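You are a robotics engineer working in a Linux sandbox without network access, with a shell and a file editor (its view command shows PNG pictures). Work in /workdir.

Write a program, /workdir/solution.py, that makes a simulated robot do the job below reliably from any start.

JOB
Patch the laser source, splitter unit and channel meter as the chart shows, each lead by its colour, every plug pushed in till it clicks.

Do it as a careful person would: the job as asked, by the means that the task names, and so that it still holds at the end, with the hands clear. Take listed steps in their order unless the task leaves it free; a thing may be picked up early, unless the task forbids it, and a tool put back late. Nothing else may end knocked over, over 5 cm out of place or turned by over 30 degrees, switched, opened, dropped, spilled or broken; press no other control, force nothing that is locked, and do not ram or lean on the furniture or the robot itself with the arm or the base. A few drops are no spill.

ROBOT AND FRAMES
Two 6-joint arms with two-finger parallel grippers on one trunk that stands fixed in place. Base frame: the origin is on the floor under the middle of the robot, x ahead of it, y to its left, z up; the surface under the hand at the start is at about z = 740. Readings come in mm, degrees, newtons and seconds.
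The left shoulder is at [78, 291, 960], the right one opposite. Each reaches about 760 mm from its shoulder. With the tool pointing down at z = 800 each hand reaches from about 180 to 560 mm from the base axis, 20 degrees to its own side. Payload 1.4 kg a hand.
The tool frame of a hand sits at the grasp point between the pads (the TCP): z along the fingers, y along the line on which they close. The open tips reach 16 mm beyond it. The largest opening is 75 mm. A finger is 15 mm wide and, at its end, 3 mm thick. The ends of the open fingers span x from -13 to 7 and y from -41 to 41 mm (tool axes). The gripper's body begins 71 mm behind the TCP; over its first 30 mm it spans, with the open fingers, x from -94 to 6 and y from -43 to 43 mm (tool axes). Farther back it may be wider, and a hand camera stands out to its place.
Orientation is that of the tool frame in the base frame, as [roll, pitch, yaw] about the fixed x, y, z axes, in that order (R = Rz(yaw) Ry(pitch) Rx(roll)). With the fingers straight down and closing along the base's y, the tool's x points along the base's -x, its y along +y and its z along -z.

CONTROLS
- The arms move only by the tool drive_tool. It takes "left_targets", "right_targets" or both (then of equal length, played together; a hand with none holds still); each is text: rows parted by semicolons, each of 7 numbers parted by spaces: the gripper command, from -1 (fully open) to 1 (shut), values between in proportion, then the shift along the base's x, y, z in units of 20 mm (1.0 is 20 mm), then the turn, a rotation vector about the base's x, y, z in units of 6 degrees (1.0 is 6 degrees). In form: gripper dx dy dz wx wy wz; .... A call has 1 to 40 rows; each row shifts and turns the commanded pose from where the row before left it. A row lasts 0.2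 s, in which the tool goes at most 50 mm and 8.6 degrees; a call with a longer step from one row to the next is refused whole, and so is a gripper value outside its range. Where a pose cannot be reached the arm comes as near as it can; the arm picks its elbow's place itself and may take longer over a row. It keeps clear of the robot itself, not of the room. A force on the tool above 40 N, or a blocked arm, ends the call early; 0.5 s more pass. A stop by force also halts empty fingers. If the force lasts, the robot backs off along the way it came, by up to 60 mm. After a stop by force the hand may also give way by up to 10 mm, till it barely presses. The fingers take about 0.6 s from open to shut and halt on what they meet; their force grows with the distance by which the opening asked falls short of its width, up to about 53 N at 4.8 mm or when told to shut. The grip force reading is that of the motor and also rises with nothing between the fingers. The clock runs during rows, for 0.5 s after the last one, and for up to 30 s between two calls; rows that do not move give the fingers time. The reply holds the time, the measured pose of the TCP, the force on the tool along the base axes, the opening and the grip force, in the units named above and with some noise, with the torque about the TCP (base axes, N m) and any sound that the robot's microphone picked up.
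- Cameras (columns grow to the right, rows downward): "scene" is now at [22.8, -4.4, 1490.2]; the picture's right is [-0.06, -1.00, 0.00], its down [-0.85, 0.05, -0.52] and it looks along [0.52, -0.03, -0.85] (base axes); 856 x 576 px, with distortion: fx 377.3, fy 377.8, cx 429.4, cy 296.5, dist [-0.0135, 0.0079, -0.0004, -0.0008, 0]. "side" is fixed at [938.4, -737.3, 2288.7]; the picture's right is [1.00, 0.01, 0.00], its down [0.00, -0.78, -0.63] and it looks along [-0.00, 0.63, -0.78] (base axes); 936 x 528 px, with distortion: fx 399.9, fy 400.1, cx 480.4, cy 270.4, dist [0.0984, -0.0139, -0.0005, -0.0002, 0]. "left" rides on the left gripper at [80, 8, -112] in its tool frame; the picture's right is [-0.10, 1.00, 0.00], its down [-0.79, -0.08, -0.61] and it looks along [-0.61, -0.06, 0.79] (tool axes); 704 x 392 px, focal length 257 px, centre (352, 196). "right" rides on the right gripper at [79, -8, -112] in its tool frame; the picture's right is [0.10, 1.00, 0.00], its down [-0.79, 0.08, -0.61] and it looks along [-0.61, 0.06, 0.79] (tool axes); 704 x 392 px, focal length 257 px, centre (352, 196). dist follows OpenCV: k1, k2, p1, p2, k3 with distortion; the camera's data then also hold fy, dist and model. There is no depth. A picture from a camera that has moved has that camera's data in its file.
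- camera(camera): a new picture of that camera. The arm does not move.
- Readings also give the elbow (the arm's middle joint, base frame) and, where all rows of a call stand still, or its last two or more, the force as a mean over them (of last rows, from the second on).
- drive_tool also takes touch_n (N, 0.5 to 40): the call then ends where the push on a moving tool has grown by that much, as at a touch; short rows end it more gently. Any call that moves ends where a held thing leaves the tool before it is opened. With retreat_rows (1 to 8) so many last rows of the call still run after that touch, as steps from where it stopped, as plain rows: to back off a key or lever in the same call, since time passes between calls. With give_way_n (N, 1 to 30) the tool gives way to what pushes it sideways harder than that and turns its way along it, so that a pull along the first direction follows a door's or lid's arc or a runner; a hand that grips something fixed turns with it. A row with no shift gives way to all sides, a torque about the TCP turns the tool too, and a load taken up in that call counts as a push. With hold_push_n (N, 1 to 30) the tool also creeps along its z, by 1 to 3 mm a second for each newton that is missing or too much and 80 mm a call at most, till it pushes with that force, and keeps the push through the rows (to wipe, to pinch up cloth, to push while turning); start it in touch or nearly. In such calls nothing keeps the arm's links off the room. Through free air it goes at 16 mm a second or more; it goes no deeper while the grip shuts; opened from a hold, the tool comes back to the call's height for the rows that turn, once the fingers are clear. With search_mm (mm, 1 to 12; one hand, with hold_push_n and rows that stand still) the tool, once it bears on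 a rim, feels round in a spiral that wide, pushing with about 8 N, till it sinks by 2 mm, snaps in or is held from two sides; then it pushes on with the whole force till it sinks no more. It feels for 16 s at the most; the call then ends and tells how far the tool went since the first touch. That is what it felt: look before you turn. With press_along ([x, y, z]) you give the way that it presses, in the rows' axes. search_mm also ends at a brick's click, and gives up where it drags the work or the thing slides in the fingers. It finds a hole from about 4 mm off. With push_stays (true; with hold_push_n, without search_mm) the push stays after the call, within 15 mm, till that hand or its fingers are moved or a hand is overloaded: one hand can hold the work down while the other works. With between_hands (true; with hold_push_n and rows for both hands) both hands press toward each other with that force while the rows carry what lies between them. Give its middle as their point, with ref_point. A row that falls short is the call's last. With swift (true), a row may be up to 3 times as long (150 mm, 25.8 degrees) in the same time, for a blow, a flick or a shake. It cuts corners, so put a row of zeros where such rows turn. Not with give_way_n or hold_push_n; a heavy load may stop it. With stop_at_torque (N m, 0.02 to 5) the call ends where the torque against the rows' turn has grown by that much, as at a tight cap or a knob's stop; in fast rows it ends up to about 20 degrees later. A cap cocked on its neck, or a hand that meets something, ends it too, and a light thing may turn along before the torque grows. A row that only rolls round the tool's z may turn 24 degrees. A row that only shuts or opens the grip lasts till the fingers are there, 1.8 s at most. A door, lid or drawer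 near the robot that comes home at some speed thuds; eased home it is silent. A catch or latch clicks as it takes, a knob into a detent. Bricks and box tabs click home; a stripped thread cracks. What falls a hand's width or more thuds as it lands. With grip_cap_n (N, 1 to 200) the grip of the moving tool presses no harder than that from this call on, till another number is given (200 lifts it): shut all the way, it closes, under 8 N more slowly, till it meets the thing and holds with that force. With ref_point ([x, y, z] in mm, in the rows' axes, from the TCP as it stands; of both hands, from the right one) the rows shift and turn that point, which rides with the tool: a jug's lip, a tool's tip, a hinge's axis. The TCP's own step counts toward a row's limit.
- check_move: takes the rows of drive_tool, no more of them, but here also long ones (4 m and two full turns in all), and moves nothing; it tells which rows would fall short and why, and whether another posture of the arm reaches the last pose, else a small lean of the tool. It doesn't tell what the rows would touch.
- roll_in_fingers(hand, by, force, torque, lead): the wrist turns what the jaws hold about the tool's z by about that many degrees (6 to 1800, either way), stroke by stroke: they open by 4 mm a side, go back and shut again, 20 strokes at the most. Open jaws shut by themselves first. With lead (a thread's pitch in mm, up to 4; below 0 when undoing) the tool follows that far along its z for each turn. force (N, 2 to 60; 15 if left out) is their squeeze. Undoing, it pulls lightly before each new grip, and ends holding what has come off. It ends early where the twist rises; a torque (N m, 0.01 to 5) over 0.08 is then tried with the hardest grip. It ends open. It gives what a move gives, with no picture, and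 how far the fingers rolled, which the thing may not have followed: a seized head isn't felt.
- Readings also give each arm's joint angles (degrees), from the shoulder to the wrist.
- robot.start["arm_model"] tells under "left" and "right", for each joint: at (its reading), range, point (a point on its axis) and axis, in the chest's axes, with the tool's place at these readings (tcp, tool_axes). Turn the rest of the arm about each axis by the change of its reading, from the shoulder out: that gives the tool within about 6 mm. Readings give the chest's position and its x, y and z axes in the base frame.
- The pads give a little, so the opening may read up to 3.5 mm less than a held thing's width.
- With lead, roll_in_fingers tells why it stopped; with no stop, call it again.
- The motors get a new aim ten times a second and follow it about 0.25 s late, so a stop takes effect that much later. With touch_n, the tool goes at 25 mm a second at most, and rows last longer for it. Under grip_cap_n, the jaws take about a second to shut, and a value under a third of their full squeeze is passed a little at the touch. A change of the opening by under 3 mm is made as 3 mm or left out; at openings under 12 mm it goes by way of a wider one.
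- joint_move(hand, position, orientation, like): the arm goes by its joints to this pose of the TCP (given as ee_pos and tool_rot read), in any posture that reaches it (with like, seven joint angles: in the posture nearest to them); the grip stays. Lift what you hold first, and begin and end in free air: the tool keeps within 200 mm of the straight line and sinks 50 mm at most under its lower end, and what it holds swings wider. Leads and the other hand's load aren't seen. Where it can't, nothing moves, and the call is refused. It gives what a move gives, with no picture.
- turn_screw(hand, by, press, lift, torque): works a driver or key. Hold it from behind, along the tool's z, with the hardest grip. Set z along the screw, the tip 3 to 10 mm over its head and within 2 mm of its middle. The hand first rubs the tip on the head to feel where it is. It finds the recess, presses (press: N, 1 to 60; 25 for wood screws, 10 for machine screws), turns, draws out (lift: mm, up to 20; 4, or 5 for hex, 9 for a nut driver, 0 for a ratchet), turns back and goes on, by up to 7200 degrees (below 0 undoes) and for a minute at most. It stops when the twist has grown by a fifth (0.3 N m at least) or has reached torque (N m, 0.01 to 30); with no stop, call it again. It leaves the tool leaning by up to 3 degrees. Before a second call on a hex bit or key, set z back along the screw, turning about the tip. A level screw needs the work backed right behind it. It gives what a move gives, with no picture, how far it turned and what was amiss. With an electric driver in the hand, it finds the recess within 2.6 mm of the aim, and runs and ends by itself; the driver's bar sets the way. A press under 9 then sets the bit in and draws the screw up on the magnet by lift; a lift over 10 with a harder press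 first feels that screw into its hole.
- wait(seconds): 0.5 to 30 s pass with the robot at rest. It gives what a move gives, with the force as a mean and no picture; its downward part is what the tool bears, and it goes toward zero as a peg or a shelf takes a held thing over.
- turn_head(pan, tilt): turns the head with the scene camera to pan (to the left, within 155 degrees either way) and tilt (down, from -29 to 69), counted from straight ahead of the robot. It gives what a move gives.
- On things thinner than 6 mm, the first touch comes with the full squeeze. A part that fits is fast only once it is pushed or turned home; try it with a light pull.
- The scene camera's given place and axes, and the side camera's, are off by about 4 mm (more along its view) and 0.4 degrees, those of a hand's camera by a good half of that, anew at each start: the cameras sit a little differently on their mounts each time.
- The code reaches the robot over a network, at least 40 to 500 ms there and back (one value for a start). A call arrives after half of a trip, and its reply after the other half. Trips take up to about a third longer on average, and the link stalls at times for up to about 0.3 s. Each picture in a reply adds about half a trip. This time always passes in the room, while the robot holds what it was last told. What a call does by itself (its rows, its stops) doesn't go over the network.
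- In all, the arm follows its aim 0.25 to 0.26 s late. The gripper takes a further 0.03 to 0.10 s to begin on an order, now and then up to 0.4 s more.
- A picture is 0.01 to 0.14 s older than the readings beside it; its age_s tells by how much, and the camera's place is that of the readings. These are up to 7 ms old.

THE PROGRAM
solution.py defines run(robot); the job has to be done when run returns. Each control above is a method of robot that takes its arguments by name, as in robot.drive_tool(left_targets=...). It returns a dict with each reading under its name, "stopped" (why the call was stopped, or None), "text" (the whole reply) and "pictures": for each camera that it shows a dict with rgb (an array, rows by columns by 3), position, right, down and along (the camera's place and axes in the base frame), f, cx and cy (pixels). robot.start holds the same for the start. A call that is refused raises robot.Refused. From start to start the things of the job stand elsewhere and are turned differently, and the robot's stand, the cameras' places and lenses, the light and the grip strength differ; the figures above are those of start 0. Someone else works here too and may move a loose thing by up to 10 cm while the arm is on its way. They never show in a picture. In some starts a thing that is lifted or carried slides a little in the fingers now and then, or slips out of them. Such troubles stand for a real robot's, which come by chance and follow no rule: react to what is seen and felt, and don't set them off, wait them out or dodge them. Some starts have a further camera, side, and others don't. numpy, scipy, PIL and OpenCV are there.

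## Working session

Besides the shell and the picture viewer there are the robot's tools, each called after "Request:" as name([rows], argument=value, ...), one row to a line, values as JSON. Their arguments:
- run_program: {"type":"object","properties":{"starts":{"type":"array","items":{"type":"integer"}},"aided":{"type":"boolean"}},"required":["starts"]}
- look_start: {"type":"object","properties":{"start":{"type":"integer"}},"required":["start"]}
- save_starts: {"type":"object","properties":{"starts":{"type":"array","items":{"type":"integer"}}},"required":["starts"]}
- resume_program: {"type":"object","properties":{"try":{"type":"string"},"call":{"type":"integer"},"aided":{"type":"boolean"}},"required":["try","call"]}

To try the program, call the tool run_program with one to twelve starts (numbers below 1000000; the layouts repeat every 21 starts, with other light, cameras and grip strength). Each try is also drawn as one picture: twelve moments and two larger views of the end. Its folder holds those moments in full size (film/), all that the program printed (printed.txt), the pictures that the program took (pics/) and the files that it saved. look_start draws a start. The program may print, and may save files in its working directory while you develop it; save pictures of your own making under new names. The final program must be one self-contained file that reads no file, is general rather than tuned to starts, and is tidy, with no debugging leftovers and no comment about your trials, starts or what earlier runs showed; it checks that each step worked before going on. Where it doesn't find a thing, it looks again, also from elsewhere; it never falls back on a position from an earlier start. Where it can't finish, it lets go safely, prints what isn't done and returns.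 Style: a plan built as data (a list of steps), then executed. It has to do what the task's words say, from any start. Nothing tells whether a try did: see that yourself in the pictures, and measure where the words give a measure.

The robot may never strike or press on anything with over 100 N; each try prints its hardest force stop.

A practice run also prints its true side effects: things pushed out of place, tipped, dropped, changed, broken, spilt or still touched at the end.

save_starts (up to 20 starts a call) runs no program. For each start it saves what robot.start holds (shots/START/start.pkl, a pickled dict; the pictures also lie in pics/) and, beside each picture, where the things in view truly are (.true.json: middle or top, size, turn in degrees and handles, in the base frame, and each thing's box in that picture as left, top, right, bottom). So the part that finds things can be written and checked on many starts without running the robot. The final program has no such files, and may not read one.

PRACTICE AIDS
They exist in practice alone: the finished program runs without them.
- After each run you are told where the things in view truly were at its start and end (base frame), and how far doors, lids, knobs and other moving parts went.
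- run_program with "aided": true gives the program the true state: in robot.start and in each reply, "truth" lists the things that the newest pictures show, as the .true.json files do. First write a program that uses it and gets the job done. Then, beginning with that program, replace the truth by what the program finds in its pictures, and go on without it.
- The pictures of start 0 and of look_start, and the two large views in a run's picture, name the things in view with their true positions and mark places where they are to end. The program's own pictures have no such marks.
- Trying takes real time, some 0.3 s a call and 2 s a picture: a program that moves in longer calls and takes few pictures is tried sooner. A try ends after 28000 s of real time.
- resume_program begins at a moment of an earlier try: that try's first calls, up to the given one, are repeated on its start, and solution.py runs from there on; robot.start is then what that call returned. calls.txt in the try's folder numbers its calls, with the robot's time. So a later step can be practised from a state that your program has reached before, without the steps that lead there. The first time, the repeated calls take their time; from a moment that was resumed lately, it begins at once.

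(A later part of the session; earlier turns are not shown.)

```bash
cd /workdir && cat src/d_bench.py src/e_grip.py
```

```text
# ---------------------------------------------------------------- learning an arm's errors

# Places of the TCP (y toward the arm's own side, from the middle of its stretch), yaw and tilt.
CALIBRATION_POSES = [((-130, 70, 140), 0, 38), ((-90, 140, 110), 0, 35), ((-70, 60, 75), 0, 35),
                     ((-90, 0, 110), 0, 35), ((-150, 60, 110), -40, 25), ((-150, 10, 110), 40, 25),
                     ((-200, 50, 130), 0, 20)]


def find_panel(hand, guess):
    """Look along the bench until the row of ports shows, and take a first fix from it."""
    for x, y, z in ((-160, 60, 170), (-160, 180, 170), (-160, -60, 170), (-120, 120, 150), (-200, 0, 200)):
        hand.calibration = Calibration(hand.chain, hand.mount, guess)
        tool = pose((x, hand.side * y - 0.5 * guess[1], z), tool_axes(0, 38))
        if hand.solve(tool) is None:
            continue
        hand.go(tool)
        view = hand.look()
        sightings = find_port_row(view)
        if sightings:
            kept = fit_camera(view, sightings, *hand.calibration.expect(view.joints))
            if len(kept) >= 14:
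                hand.calibration.learn(view, kept, rounds=4)
                return
    raise Trouble(f"the {hand.name} camera does not find the row of ports")


def learn_fingertips(hand, views):
    """Tie the camera's seat to the open fingers, whose tips show in all its pictures."""
    lights = [view.rgb.max(2) for view in views]
    lights += [np.max(lights, axis=0)] * 3
    view = views[0].without_pixels()
    view.camera = hand.calibration.seat()
    sightings = []
    for point in (FINGERTIP, FINGERTIP * [1, -1, 1]):
        pixels = [pixel for pixel in (fingertip_pixel(view, light, point) for light in lights) if pixel is not None]
        if not pixels:
            raise Trouble(f"the {hand.name} camera does not show the fingertips")
        sightings += point_sightings(point, np.median(pixels, axis=0), 0.7)
    hand.calibration.finger_sightings = (view, np.array(sightings))
    hand.calibration.refit(2)


def calibrate(hand, guess):
    """Learn an arm's errors, its camera's colour cast and the look of the labels."""
    find_panel(hand, guess)
    middle = np.clip(hand.calibration.shoulder_place()[1] - hand.side * 270, -220, 100)
    views = []
    for (x, y, z), yaw, tilt in CALIBRATION_POSES:
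        tool = pose((x, middle + hand.side * y, z), tool_axes(hand.side * yaw, tilt))
        if hand.solve(tool) is not None:
            hand.go(tool)
            views.append(hand.look())
            hand.calibration.refit(1)
    views = [view for view in views if view.placed]
    if len(views) < 4:
        raise Trouble(f"the {hand.name} camera shows the ports from too few places")
    learn_fingertips(hand, views)
    for view in views:
        view.camera, covariance = hand.calibration.expect(view.joints)
        if hand.panel.locate(view, covariance) is not None:
            hand.panel.collect_labels(view)
    hand.panel.settle_labels()
    bench = np.vstack([view.rgb[10:60, 200:500].reshape(-1, 3) for view in views])
    hand.white = np.median(bench, axis=0)


# ---------------------------------------------------------------- the chart

def read_chart(view):
    """The colour of each port, from the ten lines that leave the chart's row of ports."""
    face, pixels = view.flatten(view.rgb, (340, -50, 140), -EY, -turn("y", 25) @ EZ, (640, 220), 1.0)
    face = cv2.blur(face, (1, 5))
    paper = cv2.medianBlur(np.clip(face, 1, 255).astype(np.uint8), 15).astype(np.float32) + 1
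    stripes = tints(100 * face / paper, np.ones(3))
    strongest = np.max(list(stripes.values()), axis=0) * view.holds(pixels)
    peaks = (strongest > 14) & (strongest == cv2.dilate(strongest, np.ones((1, 15))))
    names = np.array(list(stripes))[np.argmax(list(stripes.values()), axis=0)]
    readings = Counter()
    for row_names, row_peaks in zip(names, peaks):
        columns = np.nonzero(row_peaks)[0]
        for first in range(len(columns) - len(PORTS) + 1):
            lines = columns[first:first + len(PORTS)]
            gaps = np.diff(lines) / np.median(np.diff(lines))
            spaced = np.all(gaps[[0, 5]] > 1.4) and np.all(np.abs(np.delete(gaps, [0, 5]) - 1) < 0.25)
            if spaced and set(Counter(row_names[lines]).values()) == {2}:
                readings[tuple(map(str, row_names[lines]))] += 1
    for colours, votes in readings.most_common(1):
        if votes >= 4 and votes > 0.7 * sum(readings.values()):
            return dict(zip(PORTS, colours))
    return None


# ---------------------------------------------------------------- the bench

class Bench:
    """What lies on the bench, as last seen: the loose plugs, and a map of the leads' colours."""
    CORNER = np.array([-400.0, -700.0])
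    SHAPE = (520, 1400)
    UNSEEN, BARE = -1, 0
    NUMBERS = {colour: number for number, colour in enumerate(HUES, 1)}

    def __init__(self, panel):
        self.panel = panel
        self.sighted = {colour: [] for colour in HUES}
        self.map = np.full(self.SHAPE, self.UNSEEN, np.int8)
        cells = np.moveaxis(np.indices(self.SHAPE), 0, -1) + self.CORNER
        self.points = np.dstack([cells, np.full(self.SHAPE, 2.0)])

    def boxes(self):
        """What stands up from the bench: the units, their ports and the plugs in them."""
        return UNITS + [[(-48, PORTS[name] - 6, -50), (0, PORTS[name] + 6, PORT_Z + 5)] for name in self.panel.filled]

    def update(self, view):
        """Take in the leads and the loose plugs that this view shows, and give those plugs."""
        pixels = view.project(self.points).astype(np.float32)
        marks = np.zeros(view.grey.shape, np.int16)
        for colour, number in self.NUMBERS.items():
            marks[coloured(view, colour)] = number
        marks[view.hidden] = self.UNSEEN
        seen = cv2.remap(marks, pixels[..., 0], pixels[..., 1], cv2.INTER_NEAREST, borderValue=self.UNSEEN)
        near = np.linalg.norm(self.points - view.camera[:3, 3], axis=-1) < min(480, 2.2 * view.camera[2, 3])
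        fresh = near & (seen != self.UNSEEN)
        self.map[fresh] = seen[fresh]
        found = {colour: lying_plugs(view, colour, self.boxes()) for colour in HUES}
        for colour, plugs in found.items():
            self.sighted[colour] = plugs + [old for old in self.sighted[colour] if not self.gone(colour, old)
                                            and all(apart(old, plug) > 30 for plug in plugs)]
        return found

    def gone(self, colour, plug):
        marks = self.marks_at(place(plug, corners(np.arange(-40, 1), np.arange(-14, 15), (0,))))
        return np.mean(marks == self.UNSEEN) < 0.2 and np.mean(marks == self.NUMBERS[colour]) < 0.05

    def count_loose(self, colour):
        return 2 - list(self.panel.filled.values()).count(colour)

    def loose(self, colour):
        return self.sighted[colour][:self.count_loose(colour)]

    def forget(self, colour, plug):
        self.sighted[colour] = [other for other in self.sighted[colour] if apart(other, plug) > 30]

    def cells(self, points):
        cells = np.clip(np.round(points[..., :2] - self.CORNER).astype(int), 0, np.array(self.SHAPE) - 1)
        return cells[..., 0], cells[..., 1]

    def marks_at(self, points):
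        return self.map[self.cells(points)]

    def foreign_at(self, colour, points):
        marks = self.marks_at(points)
        return (marks > self.BARE) & (marks != self.NUMBERS[colour])

    def clearance_at(self, colour, points):
        """How far these points lie from other leads, from this one's other plug and from what has not been seen."""
        free = (self.map == self.BARE) | (self.map == self.NUMBERS[colour])
        for plug in self.loose(colour):
            free[self.cells(place(plug, corners(np.arange(-70, 1), (-5, 5), (0,))))] = False
        return cv2.distanceTransform(free.astype(np.uint8), cv2.DIST_L2, 5)[self.cells(points)]


# ---------------------------------------------------------------- ways to take a plug

# The hand's tilt along the plug, its turn off the plug's heading (the pads turn the plug as they shut),
# its lean to the side, and the place along the plug.
Grip = namedtuple("Grip", "tilt skew lean along")
BODY, BOOT = -22.5, -41.0
PAD = np.array([-2.0, 0.0, 8.0])
PLUGGING_GRIPS = [Grip(tilt, skew, 0, BODY) for tilt, skew in product((35, 30, 40, 25), (0, -12, 12, -24, 24))]
MOVING_GRIPS = ([Grip(tilt, skew, 0, along) for tilt, skew, along
                 in product((20, 5), (0, -20, 20, 180, 160, -160), (BODY, -14, BOOT))]
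                + [Grip(tilt, skew, lean, along) for tilt, skew, lean, along
                   in product((5, 15), (0, 180), (-10, 10, -17, 17, -24, 24), (BODY, -14, BOOT))])
ROLL_LEAN = 55.0
TRAVEL_Z = 130.0
HOVER_Z = 105.0
CARRY_Z = 100.0
LEAD_LENGTH = 400.0
LEAD_SPAN = 375.0  # seen from above, with one end off the bench


def grip_gape(grip):
    return round((15 if grip.along == BOOT else 20) - abs(grip.lean) / 8 + 18 * abs(np.sin(np.radians(grip.skew))))


HAND_POINTS = {gape: hand_points(gape) for gape in {grip_gape(grip) for grip in PLUGGING_GRIPS + MOVING_GRIPS}}


def grip_frame(plug, grip):
    """The frame on the plug's axis, midway between the pads."""
    middle = place(plug, [grip.along, 0, 0]) * [1, 1, 0] + LYING_Z * EZ
    return pose(middle, turn("z", heading(plug) + grip.skew) @ turn("x", grip.lean))


def fingertip_height(tool, gape):
    return place(tool, np.vstack(finger_parts(gape)[:2]))[:, 2].min()


def grip_pose(plug, grip):
    """The tool's pose with the open fingers on the bench on both sides of the plug."""
    frame, axes = grip_frame(plug, grip), tool_axes(0, grip.tilt)
    tool = frame @ pose(-axes @ PAD * EX, axes)
    tool[:3, 3] -= frame[:3, 2] * fingertip_height(tool, grip_gape(grip)) / frame[2, 2]
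    return tool


def hover_pose(hand, plug, grip):
    """A pose over the plug, turned as for this grip, from which the camera looks down on it."""
    for height, tilt in product((HOVER_Z, HOVER_Z - 10), (8, 20, grip.tilt)):
        frame = pose(place(plug, PLUG_MIDDLE) * [1, 1, 0], turn("z", heading(plug) + grip.skew))
        tool = frame @ pose((-1.5 * (tilt - 8), 0, height), tool_axes(0, tilt))
        if hand.solve(tool) is not None:
            return tool
    return None


def raised(tool, height):
    return moved(tool, [0, 0, height, 0, 0, 0])


def held_pose(plug, tool, grip):
    """Where the plug will lie in the tool frame once the pads have turned it."""
    lying = np.linalg.inv(tool) @ plug
    ahead = tool[:3, :3].T @ turn("z", heading(plug)) @ EX * [1, 0, 1]
    ahead, side = ahead / np.linalg.norm(ahead), np.sign(lying[1, 1]) * EY
    middle = place(lying, [grip.along, 0, 0]) * [1, 0, 1]
    return pose(middle, np.transpose([ahead, side, np.cross(ahead, side)])) @ pose(-grip.along * EX)


def plain_hold(tilt):
    """The plug in the tool frame after a square grip at this tilt."""
    plug, grip = pose(LYING_Z * EZ), Grip(tilt, 0, 0, BODY)
    return held_pose(plug, grip_pose(plug, grip), grip)


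def port_hold(tilt):
    """The plug in the tool frame after a grip off the bench, with the pads' middle on its axis."""
    axes = tool_axes(0, tilt)
    return np.linalg.inv(pose(BODY * EX - axes @ PAD, axes))


def at_port(port, held, x, height=0.0):
    """The tool's pose with the held plug in line with a port and its nose at x."""
    return pose(port_point(port) + [x, 0, height]) @ np.linalg.inv(held)


def reaches_port(hand, port, held):
    """Whether the hand can bring the held plug to the port, with some bend left in the elbow to push."""
    return all(hand.solve(at_port(port, held, *spot)) is not None for spot in ((16, 0), (-14, 0), (-14, 45)))


def reaches_down(hand, tool):
    return all(hand.solve(raised(tool, height)) is not None for height in (-8, 55))


def has_room(bench, tool, gape, margin):
    points = place(tool, HAND_POINTS[gape])
    near = (points[:, 0] > -48 - margin) & (points[:, 2] < TOP_Z + margin)
    return not inside(points[near], bench.boxes(), margin).any()


def wall_bound(bench, plug, margin):
    """Whether the plug lies so near the units that no upright hand has room to take it."""
    grips = [Grip(tilt, skew, 0, BODY) for tilt, skew in ((30, 0), (5, 0), (35, -24), (35, 24))]
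    return not any(has_room(bench, grip_pose(plug, grip), grip_gape(grip), margin) for grip in grips)


def dragged(plug, end):
    """Where a loose plug comes to lie when its lead's other end is carried to this point."""
    boot = place(plug, BOOT_END)
    way = (boot - end) * [1, 1, 0]
    excess = np.linalg.norm(way) - LEAD_SPAN
    if excess <= 0:
        return plug
    swing = wrapped(np.degrees(np.arctan2(way[1], way[0])) - heading(plug)) * (1 - np.exp(-excess / 50))
    return pose(boot - way * excess / np.linalg.norm(way), turn("z", heading(plug) + swing)) @ pose(-BOOT_END)


def likeness(grip, failed):
    """What it costs a grip to be like one that has failed."""
    return 4.5 * max(1 - abs(grip.along - failed.along) / 15, 0) + 2 * (grip.skew == failed.skew) + (grip == failed)


def grip_cost(bench, colour, plug, grip, margin):
    """How awkward a grip is, mostly for other leads under the fingers; endless if the hand has no room."""
    gape = grip_gape(grip)
    if not has_room(bench, grip_pose(plug, grip), gape, margin):
        return np.inf
    # A lead that hangs above the plug shows, and so is mapped, farther ahead than it is.
    under = corners(np.arange(-11, 26), np.arange(-gape / 2 - 4, gape / 2 + 4.1), (0,))
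    foreign = bench.foreign_at(colour, place(grip_frame(plug, grip), under)) @ np.where(under[:, 0] < 12, 1, 0.3)
    skew = abs(np.sin(np.radians(grip.skew)))
    thin = (1 + abs(grip.lean) / 5) * (grip.along == BOOT)
    tilt = abs(grip.tilt - 34) / 15 if grip.lean == 0 else 2 + grip.tilt / 20
    return foreign / 10 + 5 * skew + abs(grip.lean) / 10 + tilt + (grip.along != BODY) + thin
```

```bash
cd /workdir && cat src/f_work.py src/bb_plug.py
```

```text
# ---------------------------------------------------------------- taking, laying down and plugging in

RIM_X = -1.6
SEATED_X = 8.75
HELD_SPREADS = (0.2, 0.5, 3, 1, 8, 1)
IN_PORT_SPREADS = (6, 0.7, 0.7, 1, 1.5, 1.5)
LOOSE_GAPE = 22.0


def find_near(bench, hand, colour, plug):
    """Look down, and give the pose of the plug that was seen here, or None if it has been moved away."""
    view = hand.look()
    others = [other for other in bench.loose(colour) if apart(other, plug) > 30]
    found = [seen for seen in bench.update(view)[colour] if all(apart(seen, other) > 25 for other in others)]
    found.sort(key=lambda seen: apart(seen, plug))
    if found and apart(found[0], plug) < 30:
        return found[0]
    fitted, share = fit_plug(view, colour, plug, LYING_SPREADS, (10, 6, 3, 2))
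    LOG('  find_near', [round(apart(f, plug)) for f in found], share, apart(fitted, plug))
    bench.forget(colour, plug)
    if share > 0.45 or found:
        plug = fitted if share > 0.45 else found[0]
        bench.forget(colour, plug)
        bench.sighted[colour].insert(0, plug)
        return plug
    return None


def straddle(hand, colour, plug, grip):
    """Set the open fingers on the bench on both sides of the plug.

    Give the plug's pose, the tool's, and how high the fingers stand: one of them may be on a lead.
    """
    hand.gape = grip_gape(grip)
    hand.go(raised(grip_pose(plug, grip), 55))
    hand.go(raised(grip_pose(plug, grip), 28), speed=20.0)
    plug, share = fit_plug(hand.look(), colour, plug, (2.5, 5, 1, 3, 3, 8), (14, 8, 3, 2))
    LOG('  low', share, plug[:3, 3])
    if share < 0.4:
        raise Trouble(f"the {colour} plug is not under the fingers")
    for _ in range(3):
        hand.settle(raised(grip_pose(plug, grip), 13), 1.2)
        hand.touch_down(13)
        view = hand.look()
        plug, share = fit_plug(view, colour, plug, (1.3, 4, 0.8, 2, 2, 6), (8, 4, 2, 2))
        miss = grip_frame(plug, grip)[:3, :3].T @ gap(grip_pose(plug, grip), view.tool)[:3]
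        LOG('  touch', 'share', share, 'miss', miss, plug[:3, 3], view.placed, TRUTH(colour, plug))
        if share < 0.4 or miss[2] > (3 if grip.along == BOOT else 6):
            break
        if -3.5 < miss[0] < 2.5 and abs(miss[1]) < 4.5:
            return plug, view.tool, miss[2]
        hand.nudge([0, 0, 25, 0, 0, 0], speed=10.0)
    raise Trouble(f"the fingers do not come down beside the {colour} plug")


def square_up(hand, colour, plug, tool, grip):
    """Let the pads turn a plug that lies askew between them, open again, and give its pose and the tool's."""
    hand.set_gape(SHUT)
    hand.set_gape(grip_gape(grip))
    view = hand.look()
    turned = view.tool @ held_pose(plug, tool, grip)
    plug, share = fit_plug(view, colour, turned, (3, 3, 0.3, 2, 2, 10), (12, 8, 4, 2, 2))
    LOG('  squared', share, gap(turned, plug), TRUTH(colour, plug))
    if share < 0.4:
        raise Trouble(f"the {colour} plug has left the fingers")
    return plug, view.tool


def shut_on(hand, colour, least, most):
    hand.set_gape(SHUT)
    width = hand.read("opening")
    LOG('  opening', width)
    if not least < width < most:
        hand.set_gape(LOOSE_GAPE)
        raise Trouble(f"the grip on the {colour} plug is {width:.1f} mm wide")
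    return width


class Hold:
    """A plug in the fingers: its pose in the tool frame, how it first showed there, and the leans for laying it down."""

    def __init__(self, hand, colour, held, leans=(0.0,)):
        self.hand, self.colour, self.pose, self.leans = hand, colour, held, leans
        self.first_sight = None

    def resting(self, plug, lean):
        """The tool's pose that lays the plug down here."""
        tool = plug @ pose(rotation=turn("x", lean)) @ np.linalg.inv(self.pose)
        return raised(tool, max(-fingertip_height(tool, 10), 0))

    def check(self):
        """Look at the plug, and follow it if it has slid a little since the first look."""
        view = self.hand.look()
        plug, share = fit_plug(view, self.colour, view.tool @ self.pose, HELD_SPREADS, (10, 6, 3, 2))
        sight = gap(np.eye(4), np.linalg.inv(view.tool @ self.pose) @ plug)
        LOG('  hold', round(share, 2), sight[[1, 2, 4]], self.hand.read("opening"), TRUTH(self.colour, view.tool @ self.pose))
        self.first_sight = np.clip(sight, -1, 1) if self.first_sight is None else self.first_sight
        rise, pitch = (sight - self.first_sight)[[2, 4]]
        if self.hand.read("opening") < 2 or share < 0.3 or abs(rise) > 5 or abs(pitch) > 14:
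            raise Trouble(f"the {self.colour} plug has slipped in the fingers")
        if abs(rise) > 1.3:
            self.pose = self.pose @ pose(rise * EZ, turn("y", pitch if abs(pitch) > 5 else 0))

    def slide(self, distance):
        """Move the pose along the camera's line of sight, which a picture tells only roughly."""
        sight = self.pose[:3, 3] - self.hand.calibration.seat()[:3, 3]
        self.pose = pose(sight / (sight @ self.pose[:3, 0]) * distance) @ self.pose

    def nose(self, port):
        """Where the nose stands from the port's mouth, by the readings."""
        return (self.hand.tool() @ self.pose)[:3, 3] - port_point(port)

    def nose_seen(self, port):
        """The same by a picture, which holds under load too."""
        view = self.hand.look(loaded=True)
        if not view.placed:
            raise Trouble(f"the marks round port {port} do not show")
        return (view.tool @ self.pose)[:3, 3] - port_point(port)


def lay_down(hold, plug, lean, height):
    """Carry the plug at this height to its place, and let go of it on the bench. A steep lean rolls it over."""
    hand, tool = hold.hand, hold.resting(plug, lean)
    hand.go(raised(tool, height), speed=20.0)
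    hand.go(raised(tool, 12), speed=15.0)
    hand.touch_down(12)
    hand.nudge([0, 0, 3, 0, 0, 0])
    hand.set_gape(LOOSE_GAPE)
    if abs(lean) > 45:
        hand.nudge([*(-22 * tool[:3, 2] * [1, 1, 0]), 0, 0, 0], speed=5.0)


def approach(hold, port, height):
    """Creep up to the port till the nose is just within its mouth, or on its rim."""
    hand = hold.hand

    def step_to(x):
        hand.nudge(gap(hand.tool(), at_port(port, hold.pose, x, height)) * [1, 0.5, 0.5, 0.5, 0.5, 0.5])

    step_to(-8.5)
    for x in (-6, -4.5, -4, -4):
        step_to(x)
        hand.look()
        if x > -5 and np.abs(hold.nose(port) - height * EZ)[1:].max() < 0.8:
            break
    LOG('   near', hold.nose(port))
    for x in (-2.7, -1.3, 0):
        step_to(x)


def enter(hold, port):
    """Bring the nose into the port's mouth: there it yields to a growing push, which on the rim it does not."""
    hand, heights = hold.hand, [0.2, 0.2, 1.9, -1.5, 0.2]
    for _ in range(7):
        hand.settle(at_port(port, hold.pose, -12), 1.5)
        hold.check()
        approach(hold, port, heights[0])
        base, noses = hand.aim, []
        for force in (3.0, 8.5):
            hand.drive([hand.bent(base, force * EX, port_point(port))], speed=6.0)
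            noses.append(hold.nose_seen(port))
        first, second = noses
        LOG('  enter', heights[0], first, second, TRUTH(hold.colour, pose(port_point(port))))
        hand.drive([base], speed=10.0)
        in_line = np.abs(second - first)[1:].max() < 1.5 and np.abs(second[1:]).max() < 5
        if in_line and second[0] > max(first[0] + 0.6, -1):
            return
        hand.go(at_port(port, hold.pose, -14), speed=5.0)
        if in_line and hold.nose(port)[0] > max(second[0] - 3, -5):
            LOG('  stuck', hold.nose(port))
            return
        if abs(second[0] - RIM_X) > 1 and (in_line or second[0] < RIM_X):
            hold.slide(np.clip(RIM_X - second[0], -6, 6))
        elif np.abs(first - heights[0] * EZ)[1:].max() < 1.1:
            heights.pop(0)
        if not heights:
            break
    raise Trouble(f"the {hold.colour} plug does not find the mouth of port {port}")


def press_home(hold, port, forces):
    """Push in ever firmer strokes till the latch clicks, then once more; tell whether it clicked."""
    hand, clicks = hold.hand, hold.hand.link.clicks
    base = hand.solve(at_port(port, hold.pose, SEATED_X + 1))
    if base is None:
        return False

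    def stroke(force):
        try:
            hand.drive([hand.bent(base, force * EX, port_point(port)), base], speed=18.0)
        except Trouble as trouble:
            LOG('   ', str(trouble)[:150])
        LOG('  stroke', force, hold.nose(port), hand.link.clicks - clicks, TRUTH(hold.colour, pose(port_point(port))))

    for force in forces:
        stroke(force)
        if hand.link.clicks > clicks:
            stroke(force + 4)
            return True
        if hand.read("opening") < 2 or hold.nose(port)[0] > SEATED_X + 6:
            break
    return False


def depth_in_port(view, colour, port):
    """How deep a plug of this colour sits in the port, or None if none shows there."""
    fits = [fit_plug(view, colour, pose(port_point(port) + x * EX), IN_PORT_SPREADS, (4, 3, 2), front=-14)
            for x in (SEATED_X, 3)]
    plug, share = max(fits, key=lambda fit: fit[1])
    LOG('  depth', port, round(share, 2), plug[:3, 3] - port_point(port), view.placed, TRUTH(colour, pose(port_point(port))))
    return plug[0, 3] if share > 0.55 else None


def mouth_shows(view, port):
    point = port_point(port)
    blur = 0.2 + 0.8 * np.linalg.norm(point - view.camera[:3, 3]) / view.focal
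    return match_patch(view, point, mouth_template(PATCH_STEP, blur), 3, 0.8) is not None


def take_in_port(hand, colour, port, depth, tilt):
    """Grip a plug that sits in a port."""
    held = port_hold(tilt)
    hand.gape = LOOSE_GAPE
    hand.go(at_port(port, held, depth - 10, 50))
    hand.go(at_port(port, held, depth - 3, 18), speed=15.0)
    for x, height in ((depth - 2, 0), (depth, 0)):
        hand.look()
        hand.settle(at_port(port, held, x, height), 1.2)
    plug = np.linalg.inv(hand.look().tool) @ pose(port_point(port) + depth * EX)
    LOG('  regrip', gap(held, plug))
    shut_on(hand, colour, 8.5, 11.8)
    held[[0, 2], 3] = plug[[0, 2], 3]
    return Hold(hand, colour, held)


# ---------------------------------------------------------------- a plug in a picture

HUES = {"red": 2.0, "orange": 21.0, "yellow": 56.0, "green": 143.0, "blue": -138.0}


def block(front, back, width, height, chamfer):
    """The corners of a bar with cut edges."""
    ring = [(y * (width / 2 - cut), z * (height / 2 - chamfer + cut))
            for y in (-1, 1) for z in (-1, 1) for cut in (0, chamfer)]
    ends = [(y * (width / 2 - chamfer), z * (height / 2 - chamfer)) for y in (-1, 1) for z in (-1, 1)]
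    return np.array([(x, *spot) for x in (front - chamfer, back + chamfer) for spot in ring]
                    + [(x, *spot) for x in (front, back) for spot in ends])


def cone(front, back, front_radius, back_radius):
    angles = np.arange(16) * np.pi / 8
    return np.array([(x, radius * np.cos(angle), radius * np.sin(angle))
                     for x, radius in ((front, front_radius), (back, back_radius)) for angle in angles])


# The plug's frame: the origin in the middle of the nose's end, x forward, z up as it lies.
PLUG_PARTS = [block(0, -9.2, 8.5, 7.1, 0.3), block(-9.2, -30.8, 11, 9.8, 0.8), cone(-30.8, -55, 3.75, 1.95)]
PLUG_MIDDLE = np.array([-18.0, 0.0, 0.0])
BOOT_END = np.array([-55.0, 0.0, 0.0])
LYING_Z = 4.9
LYING_SPREADS = (6, 6, 0.6, 1, 2, 12)
WORK_AREA = [(-320, -560, 0), (130, 370, 10)]


def heading(frame):
    return np.degrees(np.arctan2(frame[1, 0], frame[0, 0]))


def apart(plug, other):
    return np.linalg.norm(place(plug, PLUG_MIDDLE) - place(other, PLUG_MIDDLE))


def tints(rgb, white):
    """For each lead colour, how strongly each pixel shows it."""
    red, green, blue = np.moveaxis(rgb * (white.mean() / white), -1, 0)
    chroma = np.dstack([red - (green + blue) / 2, 0.866 * (green - blue)]).astype(np.float32)
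    smooth = cv2.GaussianBlur(chroma, (0, 0), 0.8)
    hue = np.degrees(np.arctan2(smooth[..., 1], smooth[..., 0]))
    offs = np.array([np.abs(wrapped(hue - own)) for own in HUES.values()])
    return {colour: np.maximum(chroma @ np.float32([np.cos(np.radians(own)), np.sin(np.radians(own))]), 0)
            * (off <= np.minimum(offs.min(0), 22)) for (colour, own), off in zip(HUES.items(), offs)}


def coloured(view, colour):
    """The pixels that are more than half covered by something of this colour."""
    tint = view.tints[colour]
    return (tint > 8 + 0.15 * view.grey) & (tint > 0.4 * cv2.dilate(tint, np.ones((3, 3))))


def outline(view, plug, front):
    """Points of the plug, behind this front, that make its outline in this view, and the outward way at each."""
    corners = [view.project(place(plug, part)).astype(np.float32) for part in PLUG_PARTS]
    hulls = [cv2.convexHull(pixels, returnPoints=False)[:, 0] for pixels in corners]
    points, normals = [], []
    for index, (part, pixels, hull) in enumerate(zip(PLUG_PARTS, corners, hulls)):
        others = [corners[other][hulls[other]] for other in range(len(hulls)) if other != index]
        for first, second in zip(hull, np.roll(hull, -1)):
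            way = pixels[second] - pixels[first]
            count = min(int(np.linalg.norm(way) / 1.5), 12)
            for share in (np.arange(count) + 0.5) / max(count, 1):
                normal = np.array([way[1], -way[0]]) / np.linalg.norm(way)
                beyond = tuple(map(float, pixels[first] + share * way + normal))
                point = part[first] + share * (part[second] - part[first])
                if -54 < point[0] < front and all(cv2.pointPolygonTest(other, beyond, True) < -1 for other in others):
                    points.append(point)
                    normals.append(normal)
    return np.reshape(points, (-1, 3)), np.reshape(normals, (-1, 2))


def outline_sightings(view, colour, plug, radius, front):
    """Sightings of the plug's outline within so many pixels of where it should be, and how many were sought."""
    points, normals = outline(view, plug, front)
    starts = view.project(place(plug, points))
    offsets = np.arange(-radius - 1.5, radius + 1.6, 0.5)
    pixels = starts[:, None] + offsets[:, None] * normals[:, None]
    shown = view.holds(pixels).all(1)
    found = []
    if shown.any():
        profiles = view.sample(view.tints[colour], pixels[shown])
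        for point, normal, start, profile in zip(points[shown], normals[shown], starts[shown], profiles):
            inside, outside = profile[:-6], profile[6:]
            level = (inside + outside) / 2
            crossings = np.nonzero((inside > 10) & (outside < 0.35 * inside)
                                   & (profile[3:-3] >= level) & (profile[4:-2] < level))[0]
            if len(crossings):
                at = crossings[np.argmin(np.abs(offsets[crossings + 3]))]
                offset = offsets[at + 3] + 0.5 * (profile[at + 3] - level[at]) / (profile[at + 3] - profile[at + 4])
                found.append([*point, *normal, normal @ start + offset, 0.5 if point[0] > -31.5 else 1.0])
    return np.reshape(found, (-1, 7)), len(points)


def fit_plug(view, colour, expected, spreads, radii, front=1.0):
    """The plug's pose near the expected one, and the share of its outline that shows there.

    The spreads are those of shifts along, and turns about, the plug's own axes.
    """
    axes = np.kron(np.eye(2), expected[:3, :3])
    covariance = axes @ np.diag(np.square(spreads)) @ axes.T
    plug, share = expected, 0.0
    for radius in radii:
        sightings, sought = outline_sightings(view, colour, plug, radius, front)
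        if len(sightings) < 6:
            return plug, 0.0

        def misses_at(plugs):
            return sighting_misses(view, sightings, np.linalg.inv(plugs) @ view.camera)

        plug = fit_pose(misses_at, plug, expected, covariance, (2.0 * radius, radius, 1.5))
        share = np.sum(np.abs(misses_at(plug)) < 1.7) / sought
    return plug, share


def draw_parts(view, parts, shape, corner=(0, 0)):
    """The silhouette of some convex parts, in a picture whose top left pixel is the view's corner."""
    image = np.zeros(shape, np.uint8)
    for part in parts:
        hull = cv2.convexHull(np.round((view.project(part) - corner) * 8).astype(np.int32))
        cv2.fillConvexPoly(image, hull, 1, shift=3)
    return image


def match_plugs(view, mask, guesses, radius):
    """Each guess with how well its silhouette suits the mask, and the shift in pixels at which it does."""
    pixels = np.concatenate([view.project(place(guess, np.vstack(PLUG_PARTS))) for guess in guesses])
    corner = np.floor(pixels.min(0)) - 3
    size = np.minimum(np.ceil(pixels.max(0) - corner) + 4, 400).astype(int)
    columns, rows = (np.arange(-radius, count + radius) + low for count, low in zip(size, corner))
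    grid = np.float32(np.meshgrid(columns, rows))
    window = cv2.remap(mask.astype(np.float32), grid[0], grid[1], cv2.INTER_NEAREST)
    matches = []
    for guess in guesses:
        template = draw_parts(view, [place(guess, part) for part in PLUG_PARTS], size[::-1], corner)
        scores = cv2.matchTemplate(window, template.astype(np.float32), cv2.TM_CCOEFF_NORMED)
        _, score, _, spot = cv2.minMaxLoc(scores)
        matches.append((score, guess, np.array(spot) - radius))
    return sorted(matches, key=lambda match: -match[0])


def lying_plugs(view, colour, boxes):
    """The poses of the plugs of this colour that lie on the bench in this view, the clearest first."""
    mask = coloured(view, colour)
    radii = cv2.distanceTransform(mask.astype(np.uint8), cv2.DIST_L2, 5)
    rows, columns = np.nonzero((radii > 2.2) & (radii == cv2.dilate(radii, np.ones((9, 9)))))
    order = np.argsort(-radii[rows, columns])
    tried, found = [], []
    for row, column in zip(rows[order], columns[order]):
        middle = view.at_height([column, row], LYING_Z)
        way = middle - view.camera[:3, 3]
        scale = way @ view.camera[:3, 2] / view.focal
        if (not 3.4 < radii[row, column] * scale < 11 or np.linalg.norm(way) > min(520, -4.5 * way[2])
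                or not inside(middle, WORK_AREA)
                or any(np.linalg.norm(middle - other) < 16 for other in tried)
                or inside(middle - np.outer(np.arange(0, 1, 0.01), way), boxes).any()):
            continue
        tried.append(middle)
        guesses = [pose(middle, turn("z", yaw)) @ pose(-PLUG_MIDDLE) for yaw in range(0, 360, 12)]
        fits = []
        for _, guess, shift in match_plugs(view, mask, guesses, int(12 / scale))[:3]:
            start = moved(guess, [*(view.at_height(shift + [column, row], LYING_Z) - middle), 0, 0, 0])
            fits.append(fit_plug(view, colour, start, LYING_SPREADS, (3, 2, 2)))
        plug, share = max(fits, key=lambda fit: fit[1])
        if share > 0.62:
            found.append((plug, share))
            tried += [place(plug, [x, 0, 0]) for x in (-8, -22, -36)]
    return [plug for plug, _ in sorted(found, key=lambda fit: -fit[1])]


def inside(points, boxes, margin=0.0):
    """Which points lie in one of the boxes, each given by its lowest and its highest corner."""
    boxes = np.reshape(boxes, (-1, 2, 3))
    points = np.asarray(points)[..., None, :]
    return ((points > boxes[:, 0] - margin) & (points < boxes[:, 1] + margin)).all(-1).any(-1)
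```

```bash
cd /workdir && cat src/g_job.py
```

```text
# ---------------------------------------------------------------- the job

# Places of the TCP for a look at the bench (y toward the arm's own side), and the hand's yaw that way.
SURVEYS = [[((-90, 220, 170), 0), ((-230, 220, 170), 0)],
           [((-60, 100, 120), 0), ((-160, 60, 120), 0), ((-60, 220, 120), 0), ((-160, 200, 120), 0),
            ((-200, 330, 150), 40), ((-110, 340, 130), 0), ((-100, 120, 120), -50), ((-100, 180, 120), 50)]]
PORT_GROUPS = (("OUT", "IN"), ("1", "2", "3", "4"), ("A", "B", "C", "D"))
STROKES = (12, 17, 22, 27, 32)
FIRM_STROKES = (24, 31, 38)
ROUNDS = 2
Choice = namedtuple("Choice", "cost hand grip")


def same_stance(choice, other):
    return choice.hand is other.hand and abs(wrapped(choice.grip.skew - other.grip.skew)) < 60


def off_path(point, path):
    """How far a point lies from a line with corners, seen from above."""
    points = np.vstack([np.linspace(start, end, 40) for start, end in zip(path, path[1:])])
    return np.linalg.norm((points - point)[:, :2], axis=1).min()


class Job:
    """The steps of the job, and what they have found out so far."""

    def __init__(self, robot):
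        self.link, self.panel = Link(robot), Panel()
        self.bench = Bench(self.panel)
        self.hands = {name: Hand(self.link, name, self.panel) for name in HANDS}
        self.panel_guess = PANEL_GUESS
        self.chart = {}
        self.home = set()
        self.shunned = {port: [] for port in PORTS}
        self.busy = self.hold = self.flat_width = None

    def use(self, hand):
        """Give this hand the bench to itself."""
        for other in self.hands.values():
            if other is not hand and self.busy in (None, other):
                other.park()
        self.busy = hand
        return hand

    def hands_for(self, port):
        """Both hands, the one nearer to this port first."""
        return sorted(self.hands.values(), key=lambda hand: abs(hand.calibration.shoulder_place()[1] - PORTS[port]))

    # Looking

    def calibrate(self, name):
        hand = self.use(self.hands[name])
        calibrate(hand, self.panel_guess)
        self.panel_guess = hand.chain.points[0] - hand.calibration.shoulder_place()
        LOG('cal', name, self.panel_guess, len(hand.calibration.views), list(self.panel.labels))

    def read_chart(self):
        hand = self.busy
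        for camera in ((-40, -40, 260), (-20, -100, 230), (-80, 20, 280), (-60, -160, 260)):
            tool = hand.pose_to_see(np.array(camera, float), (340, -50, 150), 105)
            if hand.solve(tool) is not None:
                hand.go(tool)
                self.chart = read_chart(hand.look())
                if self.chart:
                    return
        raise Trouble("the chart cannot be read")

    def look_from(self, hand, tool, gape=OPEN):
        self.use(hand).rise(min(TRAVEL_Z, tool[2, 3]))
        hand.gape = gape
        hand.go(tool)

    def survey(self, colours):
        """Look over the bench, from more and more places, till the loose plugs of these colours are known."""
        for places in SURVEYS:
            for hand in sorted(self.hands.values(), key=lambda hand: hand is not self.busy):
                for (x, y, z), yaw in places:
                    if all(len(self.bench.loose(colour)) == self.bench.count_loose(colour) for colour in colours):
                        return
                    tool = pose((x, hand.side * y - 50, z), tool_axes(hand.side * yaw, 0))
                    if hand.solve(tool) is not None:
                        self.look_from(hand, tool)
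                        self.bench.update(hand.look())

    def port_views(self, ports):
        """Well-placed pictures of these ports from above, from one place after another."""
        middle = np.mean([port_point(port) for port in ports], axis=0)
        for hand in self.hands_for(ports[len(ports) // 2]):
            for offset in ((-95, 0, 125), (-125, 25, 115), (-125, -25, 115), (-160, 0, 110)):
                tool = hand.pose_to_see(middle + offset, middle - 20 * EX, 130)
                tool[2, 3] = max(tool[2, 3], HOVER_Z)
                if hand.solve(tool) is not None:
                    self.look_from(hand, tool)
                    view = hand.look()
                    self.bench.update(view)
                    if view.placed:
                        yield view

    def inspect(self, ports):
        """See what sits in these ports, and give how deep."""
        depths, unclear = {}, list(ports)
        for view in self.port_views(ports):
            for port in list(unclear):
                depth = depth_in_port(view, self.chart[port], port)
                if depth is not None:
                    self.panel.filled[port], depths[port] = self.chart[port], depth
                elif mouth_shows(view, port):
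                    self.panel.filled.pop(port, None)
                else:
                    continue
                if depth is None or depth < SEATED_X - 2:
                    self.home.discard(port)
                unclear.remove(port)
            if not unclear:
                break
        return depths

    # Planning

    def choose(self, colour, plug, grips, port=None, shunned=(), stance=None, margin=4):
        """The least awkward way to take this plug; with a port, a way in which it can then go into that."""
        costs = {grip: grip_cost(self.bench, colour, plug, grip, margin) + sum(likeness(grip, bad) for bad in shunned)
                 for grip in grips}
        choices = [Choice(cost + 0.3 * (hand is not self.busy), hand, grip)
                   for grip, cost in costs.items() for hand in self.hands.values() if cost < np.inf]
        choices = [choice._replace(cost=choice.cost + 2 * (stance is not None and not same_stance(choice, stance)))
                   for choice in choices]
        suits = {}
        for cost, hand, grip in sorted(choices, key=lambda choice: choice.cost):
            if (hand, grip.tilt) not in suits:
                suits[hand, grip.tilt] = port is None or reaches_port(hand, port, plain_hold(grip.tilt))
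            if (suits[hand, grip.tilt] and reaches_down(hand, grip_pose(plug, grip))
                    and hover_pose(hand, plug, grip) is not None):
                return Choice(cost, hand, grip)
        return Choice(np.inf, None, None)

    def decide(self, port, plug, stance=None):
        """A grip that suits the port if there is a fair one, else one to move the plug to a better place."""
        colour, shunned = self.chart[port], self.shunned[port]
        direct = self.choose(colour, plug, PLUGGING_GRIPS, port, shunned, stance)
        if direct.cost < 4.5:
            return direct
        for margin in (4, 1.5):
            indirect = self.choose(colour, plug, PLUGGING_GRIPS + MOVING_GRIPS, None, shunned, stance, margin)
            if indirect.hand is not None:
                return direct if direct.cost < indirect.cost + 2 else indirect
        raise Hopeless(f"no hand can take the {colour} plug where it lies")

    def pair_up(self, colour):
        """Each empty port of this colour with the loose plug that suits it better."""
        ports = [port for port in PORTS if self.chart[port] == colour and port not in self.panel.filled]

        def effort(pairs):
            return sum(min(self.choose(colour, plug, PLUGGING_GRIPS, port).cost, 6) + abs(plug[1, 3] - PORTS[port]) / 60
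                       for port, plug in pairs)

        plugs = self.bench.loose(colour)
        return min((list(zip(order, plugs)) for order in (ports, ports[::-1])), key=effort)

    def partner(self, port):
        return next(other for other in PORTS if other != port and self.chart[other] == self.chart[port])

    def plan(self):
        """The steps that are still to do.

        A plug goes in before those whose leads would come to hang over it, and one that lies
        too near the units waits till its lead's other end has drawn it out.
        """
        pairs = {port: plug for colour in HUES for port, plug in self.pair_up(colour)}
        bound = {port for port, plug in pairs.items() if wall_bound(self.bench, plug, 6)}
        steps = [("press", port) for port in self.panel.filled if port not in self.home]

        def harm(port):
            partner, loop = self.partner(port), port_point(port) - 110 * EX
            end = place(pairs[partner], BOOT_END) if partner in pairs else port_point(partner) - 110 * EX
            near = [place(plug, PLUG_MIDDLE) for other, plug in pairs.items() if other not in (port, partner)]
            covering = sum(np.clip(1.4 - off_path(middle, [port_point(port), loop, end]) / 30, 0, 1) for middle in near)
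            crowding = sum(2 * (middle[0] > -90 and abs(middle[1] - PORTS[port]) < 170) for middle in near)
            x, y = pairs[port][:2, 3]
            waiting = 20 * ((port in bound) - (partner in bound)) if partner in pairs else 0
            return waiting + covering + crowding + np.hypot(x, 2 * max(abs(y + 50) - 230, 0)) / 150

        while pairs:
            port = min(pairs, key=harm)
            steps += [("patch", port, pairs.pop(port)), ("press", port)]
            partner = self.partner(port)
            if partner in pairs:
                pairs[partner] = dragged(pairs[partner], port_point(port) + 2 * BOOT_END)
        return steps + [("inspect", ports) for ports in PORT_GROUPS]

    def free_spot(self, port):
        """A bare place near by to lay the held plug, from which it can be taken straight to its port."""
        hold, colour = self.hold, self.hold.colour
        here = hold.hand.tool() @ hold.pose
        grid = np.array([(x, y, LYING_Z, 0, 0, heading(here) + yaw) for x, y, yaw in product(
            range(-200, -44, 13), range(-460, 270, 16), (0, -20, 20, -45, 45, -75, 75))])
        plugs = poses(grid) @ pose(-PLUG_MIDDLE)
        along = (plugs @ np.array([(x, 0, 0, 1) for x in (-3, -22, -40, -60)]).T)[:, :3].swapaxes(1, 2)
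        clutter = np.maximum([10, 20, 10, 5] - self.bench.clearance_at(colour, along), 0).sum(1)
        shift = along[:, -1, :2] - place(here, BOOT_END)[:2]
        anchors = [port_point(name) + BOOT_END for name, other in self.panel.filled.items() if other == colour]
        ends = anchors + [place(plug, BOOT_END) for plug in self.bench.loose(colour)] + [place(here, BOOT_END)]
        stretch = np.maximum(np.linalg.norm(along[:, -1] - ends[0], axis=1) - LEAD_LENGTH + 30, 0)
        costs = (clutter / 3 + np.linalg.norm(shift, axis=1) / 80 + np.maximum(-shift @ here[:2, 0], 0) / 60
                 + np.abs(wrapped(grid[:, 5] - heading(here))) / 45 + stretch / (1 if anchors else 40))
        takers = [hand for hand in self.hands.values() if reaches_port(hand, port, plain_hold(30))]
        for plug, lean in product(plugs[np.argsort(costs)[:1500]], hold.leans):
            tools = [grip_pose(plug, Grip(30, skew, 0, BODY)) for skew in (-9, 9)]
            if (all(has_room(self.bench, tool, 20, 8) for tool in tools + [hold.resting(plug, lean)])
                    and reaches_down(hold.hand, hold.resting(plug, lean))
                    and any(all(reaches_down(hand, tool) for tool in tools) for hand in takers)):
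                return plug, lean
        raise Trouble(f"there is no free place for the {colour} plug")

    # Working

    def hover(self, port, near):
        """Bring a hand over the nearest loose plug of this port's colour; give its pose and the way to take it."""
        colour = self.chart[port]
        for looks_left in range(5, -1, -1):
            self.survey([colour])
            if not self.bench.loose(colour):
                raise Hopeless(f"no loose {colour} plug shows")
            plug = min(self.bench.loose(colour), key=lambda plug: apart(plug, near))
            stance = self.decide(port, plug)
            self.look_from(stance.hand, hover_pose(stance.hand, plug, stance.grip), 45)
            found = find_near(self.bench, stance.hand, colour, plug)
            if found is not None:
                near, choice = found, self.decide(port, found, stance)
                LOG(' fetch', colour, port, near[:3, 3], round(heading(near)), choice.hand.name, choice.grip, round(choice.cost, 1), TRUTH(colour, near))
                if same_stance(choice, stance) and apart(found, plug) < 40:
                    return found, choice.grip
                if looks_left < 4:
                    self.look_from(choice.hand, hover_pose(choice.hand, found, choice.grip), 45)
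                    return found, choice.grip
        raise Trouble(f"the {colour} plug is not where it was seen")

    def pick_up(self, colour, plug, grip):
        """Take the plug, and tell whether it sits in the fingers as it has to for its port."""
        hand = self.busy
        plug, tool, height = straddle(hand, colour, plug, grip)
        fit = grip in PLUGGING_GRIPS and height < 3.5
        if fit and abs(grip.skew) > 15:
            plug, tool = square_up(hand, colour, plug, tool, grip)
        width = shut_on(hand, colour, *((2.5, 8) if grip.along == BOOT else (7.5, 11.8)))
        self.bench.forget(colour, plug)
        self.hold = Hold(hand, colour, held_pose(plug, tool, grip), [grip.lean * np.sign(np.cos(np.radians(grip.skew)))])
        if fit:
            self.flat_width = self.flat_width or width
            if width < self.flat_width - 0.7:
                self.hold.leans, fit = [ROLL_LEAN, -ROLL_LEAN], False
        ahead = place(plug, corners(np.arange(grip.along + 8, 1), np.arange(-8, 9), (0,)))
        if np.sum(self.bench.foreign_at(colour, ahead)) > 15:
            LOG('  draw back')
            hand.nudge([*(plug[:2, 0] * grip.along), 6, 0, 0, 0], speed=8.0)
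        return fit

    def draw_out(self, port):
        """If the held lead's other plug would be left too near the units, tow it clear of them."""
        hand, hold = self.busy, self.hold
        for other in self.bench.loose(hold.colour)[:self.bench.count_loose(hold.colour) - 1]:
            if wall_bound(self.bench, dragged(other, port_point(port) + BOOT_END), 9):
                here, boot = place(hand.tool() @ hold.pose, BOOT_END), place(other, BOOT_END)
                tows = []
                for x, y, skew in product(range(-260, -99, 20), range(-580, 481, 20), (0, -30, 30)):
                    end = np.array([x, y, CARRY_Z - 10])
                    left = place(dragged(other, end), [BODY, 0, 0])
                    yaw = np.degrees(np.arctan2(y - boot[1], x - boot[0])) + skew
                    cost = max(left[0] + 62, 0) + np.linalg.norm(end - here) / 15 + abs(skew) / 10
                    tows.append((cost, pose(end, turn("z", yaw)) @ pose(-BOOT_END) @ np.linalg.inv(hold.pose), end))
                for _, tool, end in sorted(tows, key=lambda tow: tow[0])[:400]:
                    if hand.solve(tool) is not None:
                        LOG('  tow', end, 'other', other[:3, 3], '->', dragged(other, end)[:3, 3])
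                        hand.rise(CARRY_Z, speed=15.0)
                        hand.go(tool, speed=20.0)
                        LOG('  towed', TRUTH(hold.colour, dragged(other, end)))
                        self.bench.sighted[hold.colour] = [dragged(other, end)]
                        return

    def put_down(self, port):
        """Lay the held plug at a better place, and give that."""
        hand, hold = self.busy, self.hold
        spot, lean = self.free_spot(port)
        near = apart(spot, hand.tool() @ hold.pose) < 90
        LOG('  move to', spot[:3, 3], heading(spot), lean)
        hand.rise(40 if near else CARRY_Z, speed=12.0)
        lay_down(hold, spot, lean, max(hand.tool()[2, 3] - hold.resting(spot, lean)[2, 3], 25) if near else 55)
        self.bench.sighted[hold.colour].insert(0, spot)
        self.hold = None
        hand.rise(70, speed=15.0)
        return spot

    def plug_in(self, port):
        hand, hold = self.busy, self.hold
        hand.rise(50, speed=12.0)
        hold.check()
        hand.rise(CARRY_Z)
        way = [at_port(port, hold.pose, *spot) for spot in ((-70, 50), (-14, 45))]
        hand.go(*[tool for tool in way if hand.solve(tool) is not None], speed=25.0)
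        hand.go(at_port(port, hold.pose, -14), speed=15.0)
        enter(hold, port)
        self.panel.filled[port] = hold.colour
        self.push_home(port, STROKES)

    def push_home(self, port, forces):
        hold, self.hold = self.hold, None
        if press_home(hold, port, forces):
            self.home.add(port)
        LOG('  pressed', port, port in self.home, hold.nose(port), TRUTH(hold.colour, pose(port_point(port))))
        self.let_go()

    def let_go(self):
        self.hold = None
        self.busy.set_gape(LOOSE_GAPE)
        self.busy.rise(HOVER_Z, speed=12.0)

    def recover(self, port, trouble):
        """Free the hand after a step that did not work, laying down what it holds; give that place."""
        print(f"port {port}: {trouble}")
        LOG('TROUBLE', port, trouble)
        hand = self.busy
        if self.hold and hand.read("opening") > 2:
            try:
                if self.hold.nose(port)[0] > -20 and abs(self.hold.nose(port)[2]) < 20:
                    hand.nudge([-25, 0, 0, 0, 0, 0], speed=8.0)
                    hand.rise(CARRY_Z)
                return self.put_down(port)
            except Trouble as second:
                print(f"port {port}: {second}")
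                LOG('TROUBLE2', port, second)
        self.let_go()
        return None

    def patch(self, port, near):
        """Put a plug of the chart's colour, the one that lay near here, into this port."""
        colour, shunned = self.chart[port], self.shunned[port]
        for _ in range(6):
            if port in self.panel.filled:
                return
            try:
                near, grip = self.hover(port, near)
                shunned.append(grip)
                fit = self.pick_up(colour, near, grip)
                shunned.clear()
                self.draw_out(port)
                if fit and reaches_port(self.busy, port, self.hold.pose):
                    self.plug_in(port)
                else:
                    near = self.put_down(port)
            except Hopeless:
                raise
            except Trouble as trouble:
                spot = self.recover(port, trouble)
                near = near if spot is None else spot

    def press(self, port):
        """Take a plug that is in its port but has not clicked by a flatter grip, which can push harder."""
        if port in self.home:
            return
        ways = [(hand, tilt) for tilt in (50, 42, 35) for hand in self.hands_for(port)
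                if reaches_port(hand, port, port_hold(tilt))]
        for hand, tilt in ways[:2]:
            depth = self.inspect([port]).get(port, 5) if port in self.panel.filled else None
            if port not in self.panel.filled:
                return
            self.use(hand).rise(HOVER_Z)
            self.hold = take_in_port(hand, self.chart[port], port, depth, tilt)
            self.push_home(port, FIRM_STROKES)
            if port in self.home:
                return

    def park(self):
        self.busy.rise(TRAVEL_Z)
        self.busy.gape = OPEN
        self.busy.park()

    def execute(self, plan):
        for name, *arguments in plan:
            try:
                getattr(self, name)(*arguments)
            except Trouble as trouble:
                print(f"{name}: {trouble}")
                LOG('TROUBLE3', name, trouble)
                with suppress(Trouble):
                    self.let_go()

    def work(self):
        for _ in range(ROUNDS):
            self.execute([("survey", HUES)])
            plan = self.plan()
            LOG(' '.join(f'{step[1]}({step[2][0, 3]:.0f},{step[2][1, 3]:.0f})' for step in plan if len(step) > 2))
            self.execute(plan)
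            if len(self.home) == len(PORTS):
                break
        self.execute([("park",)])


def run(robot):
    job = Job(robot)
    job.execute([("calibrate", "left"), ("read_chart",), ("calibrate", "right")])
    job.work()
```

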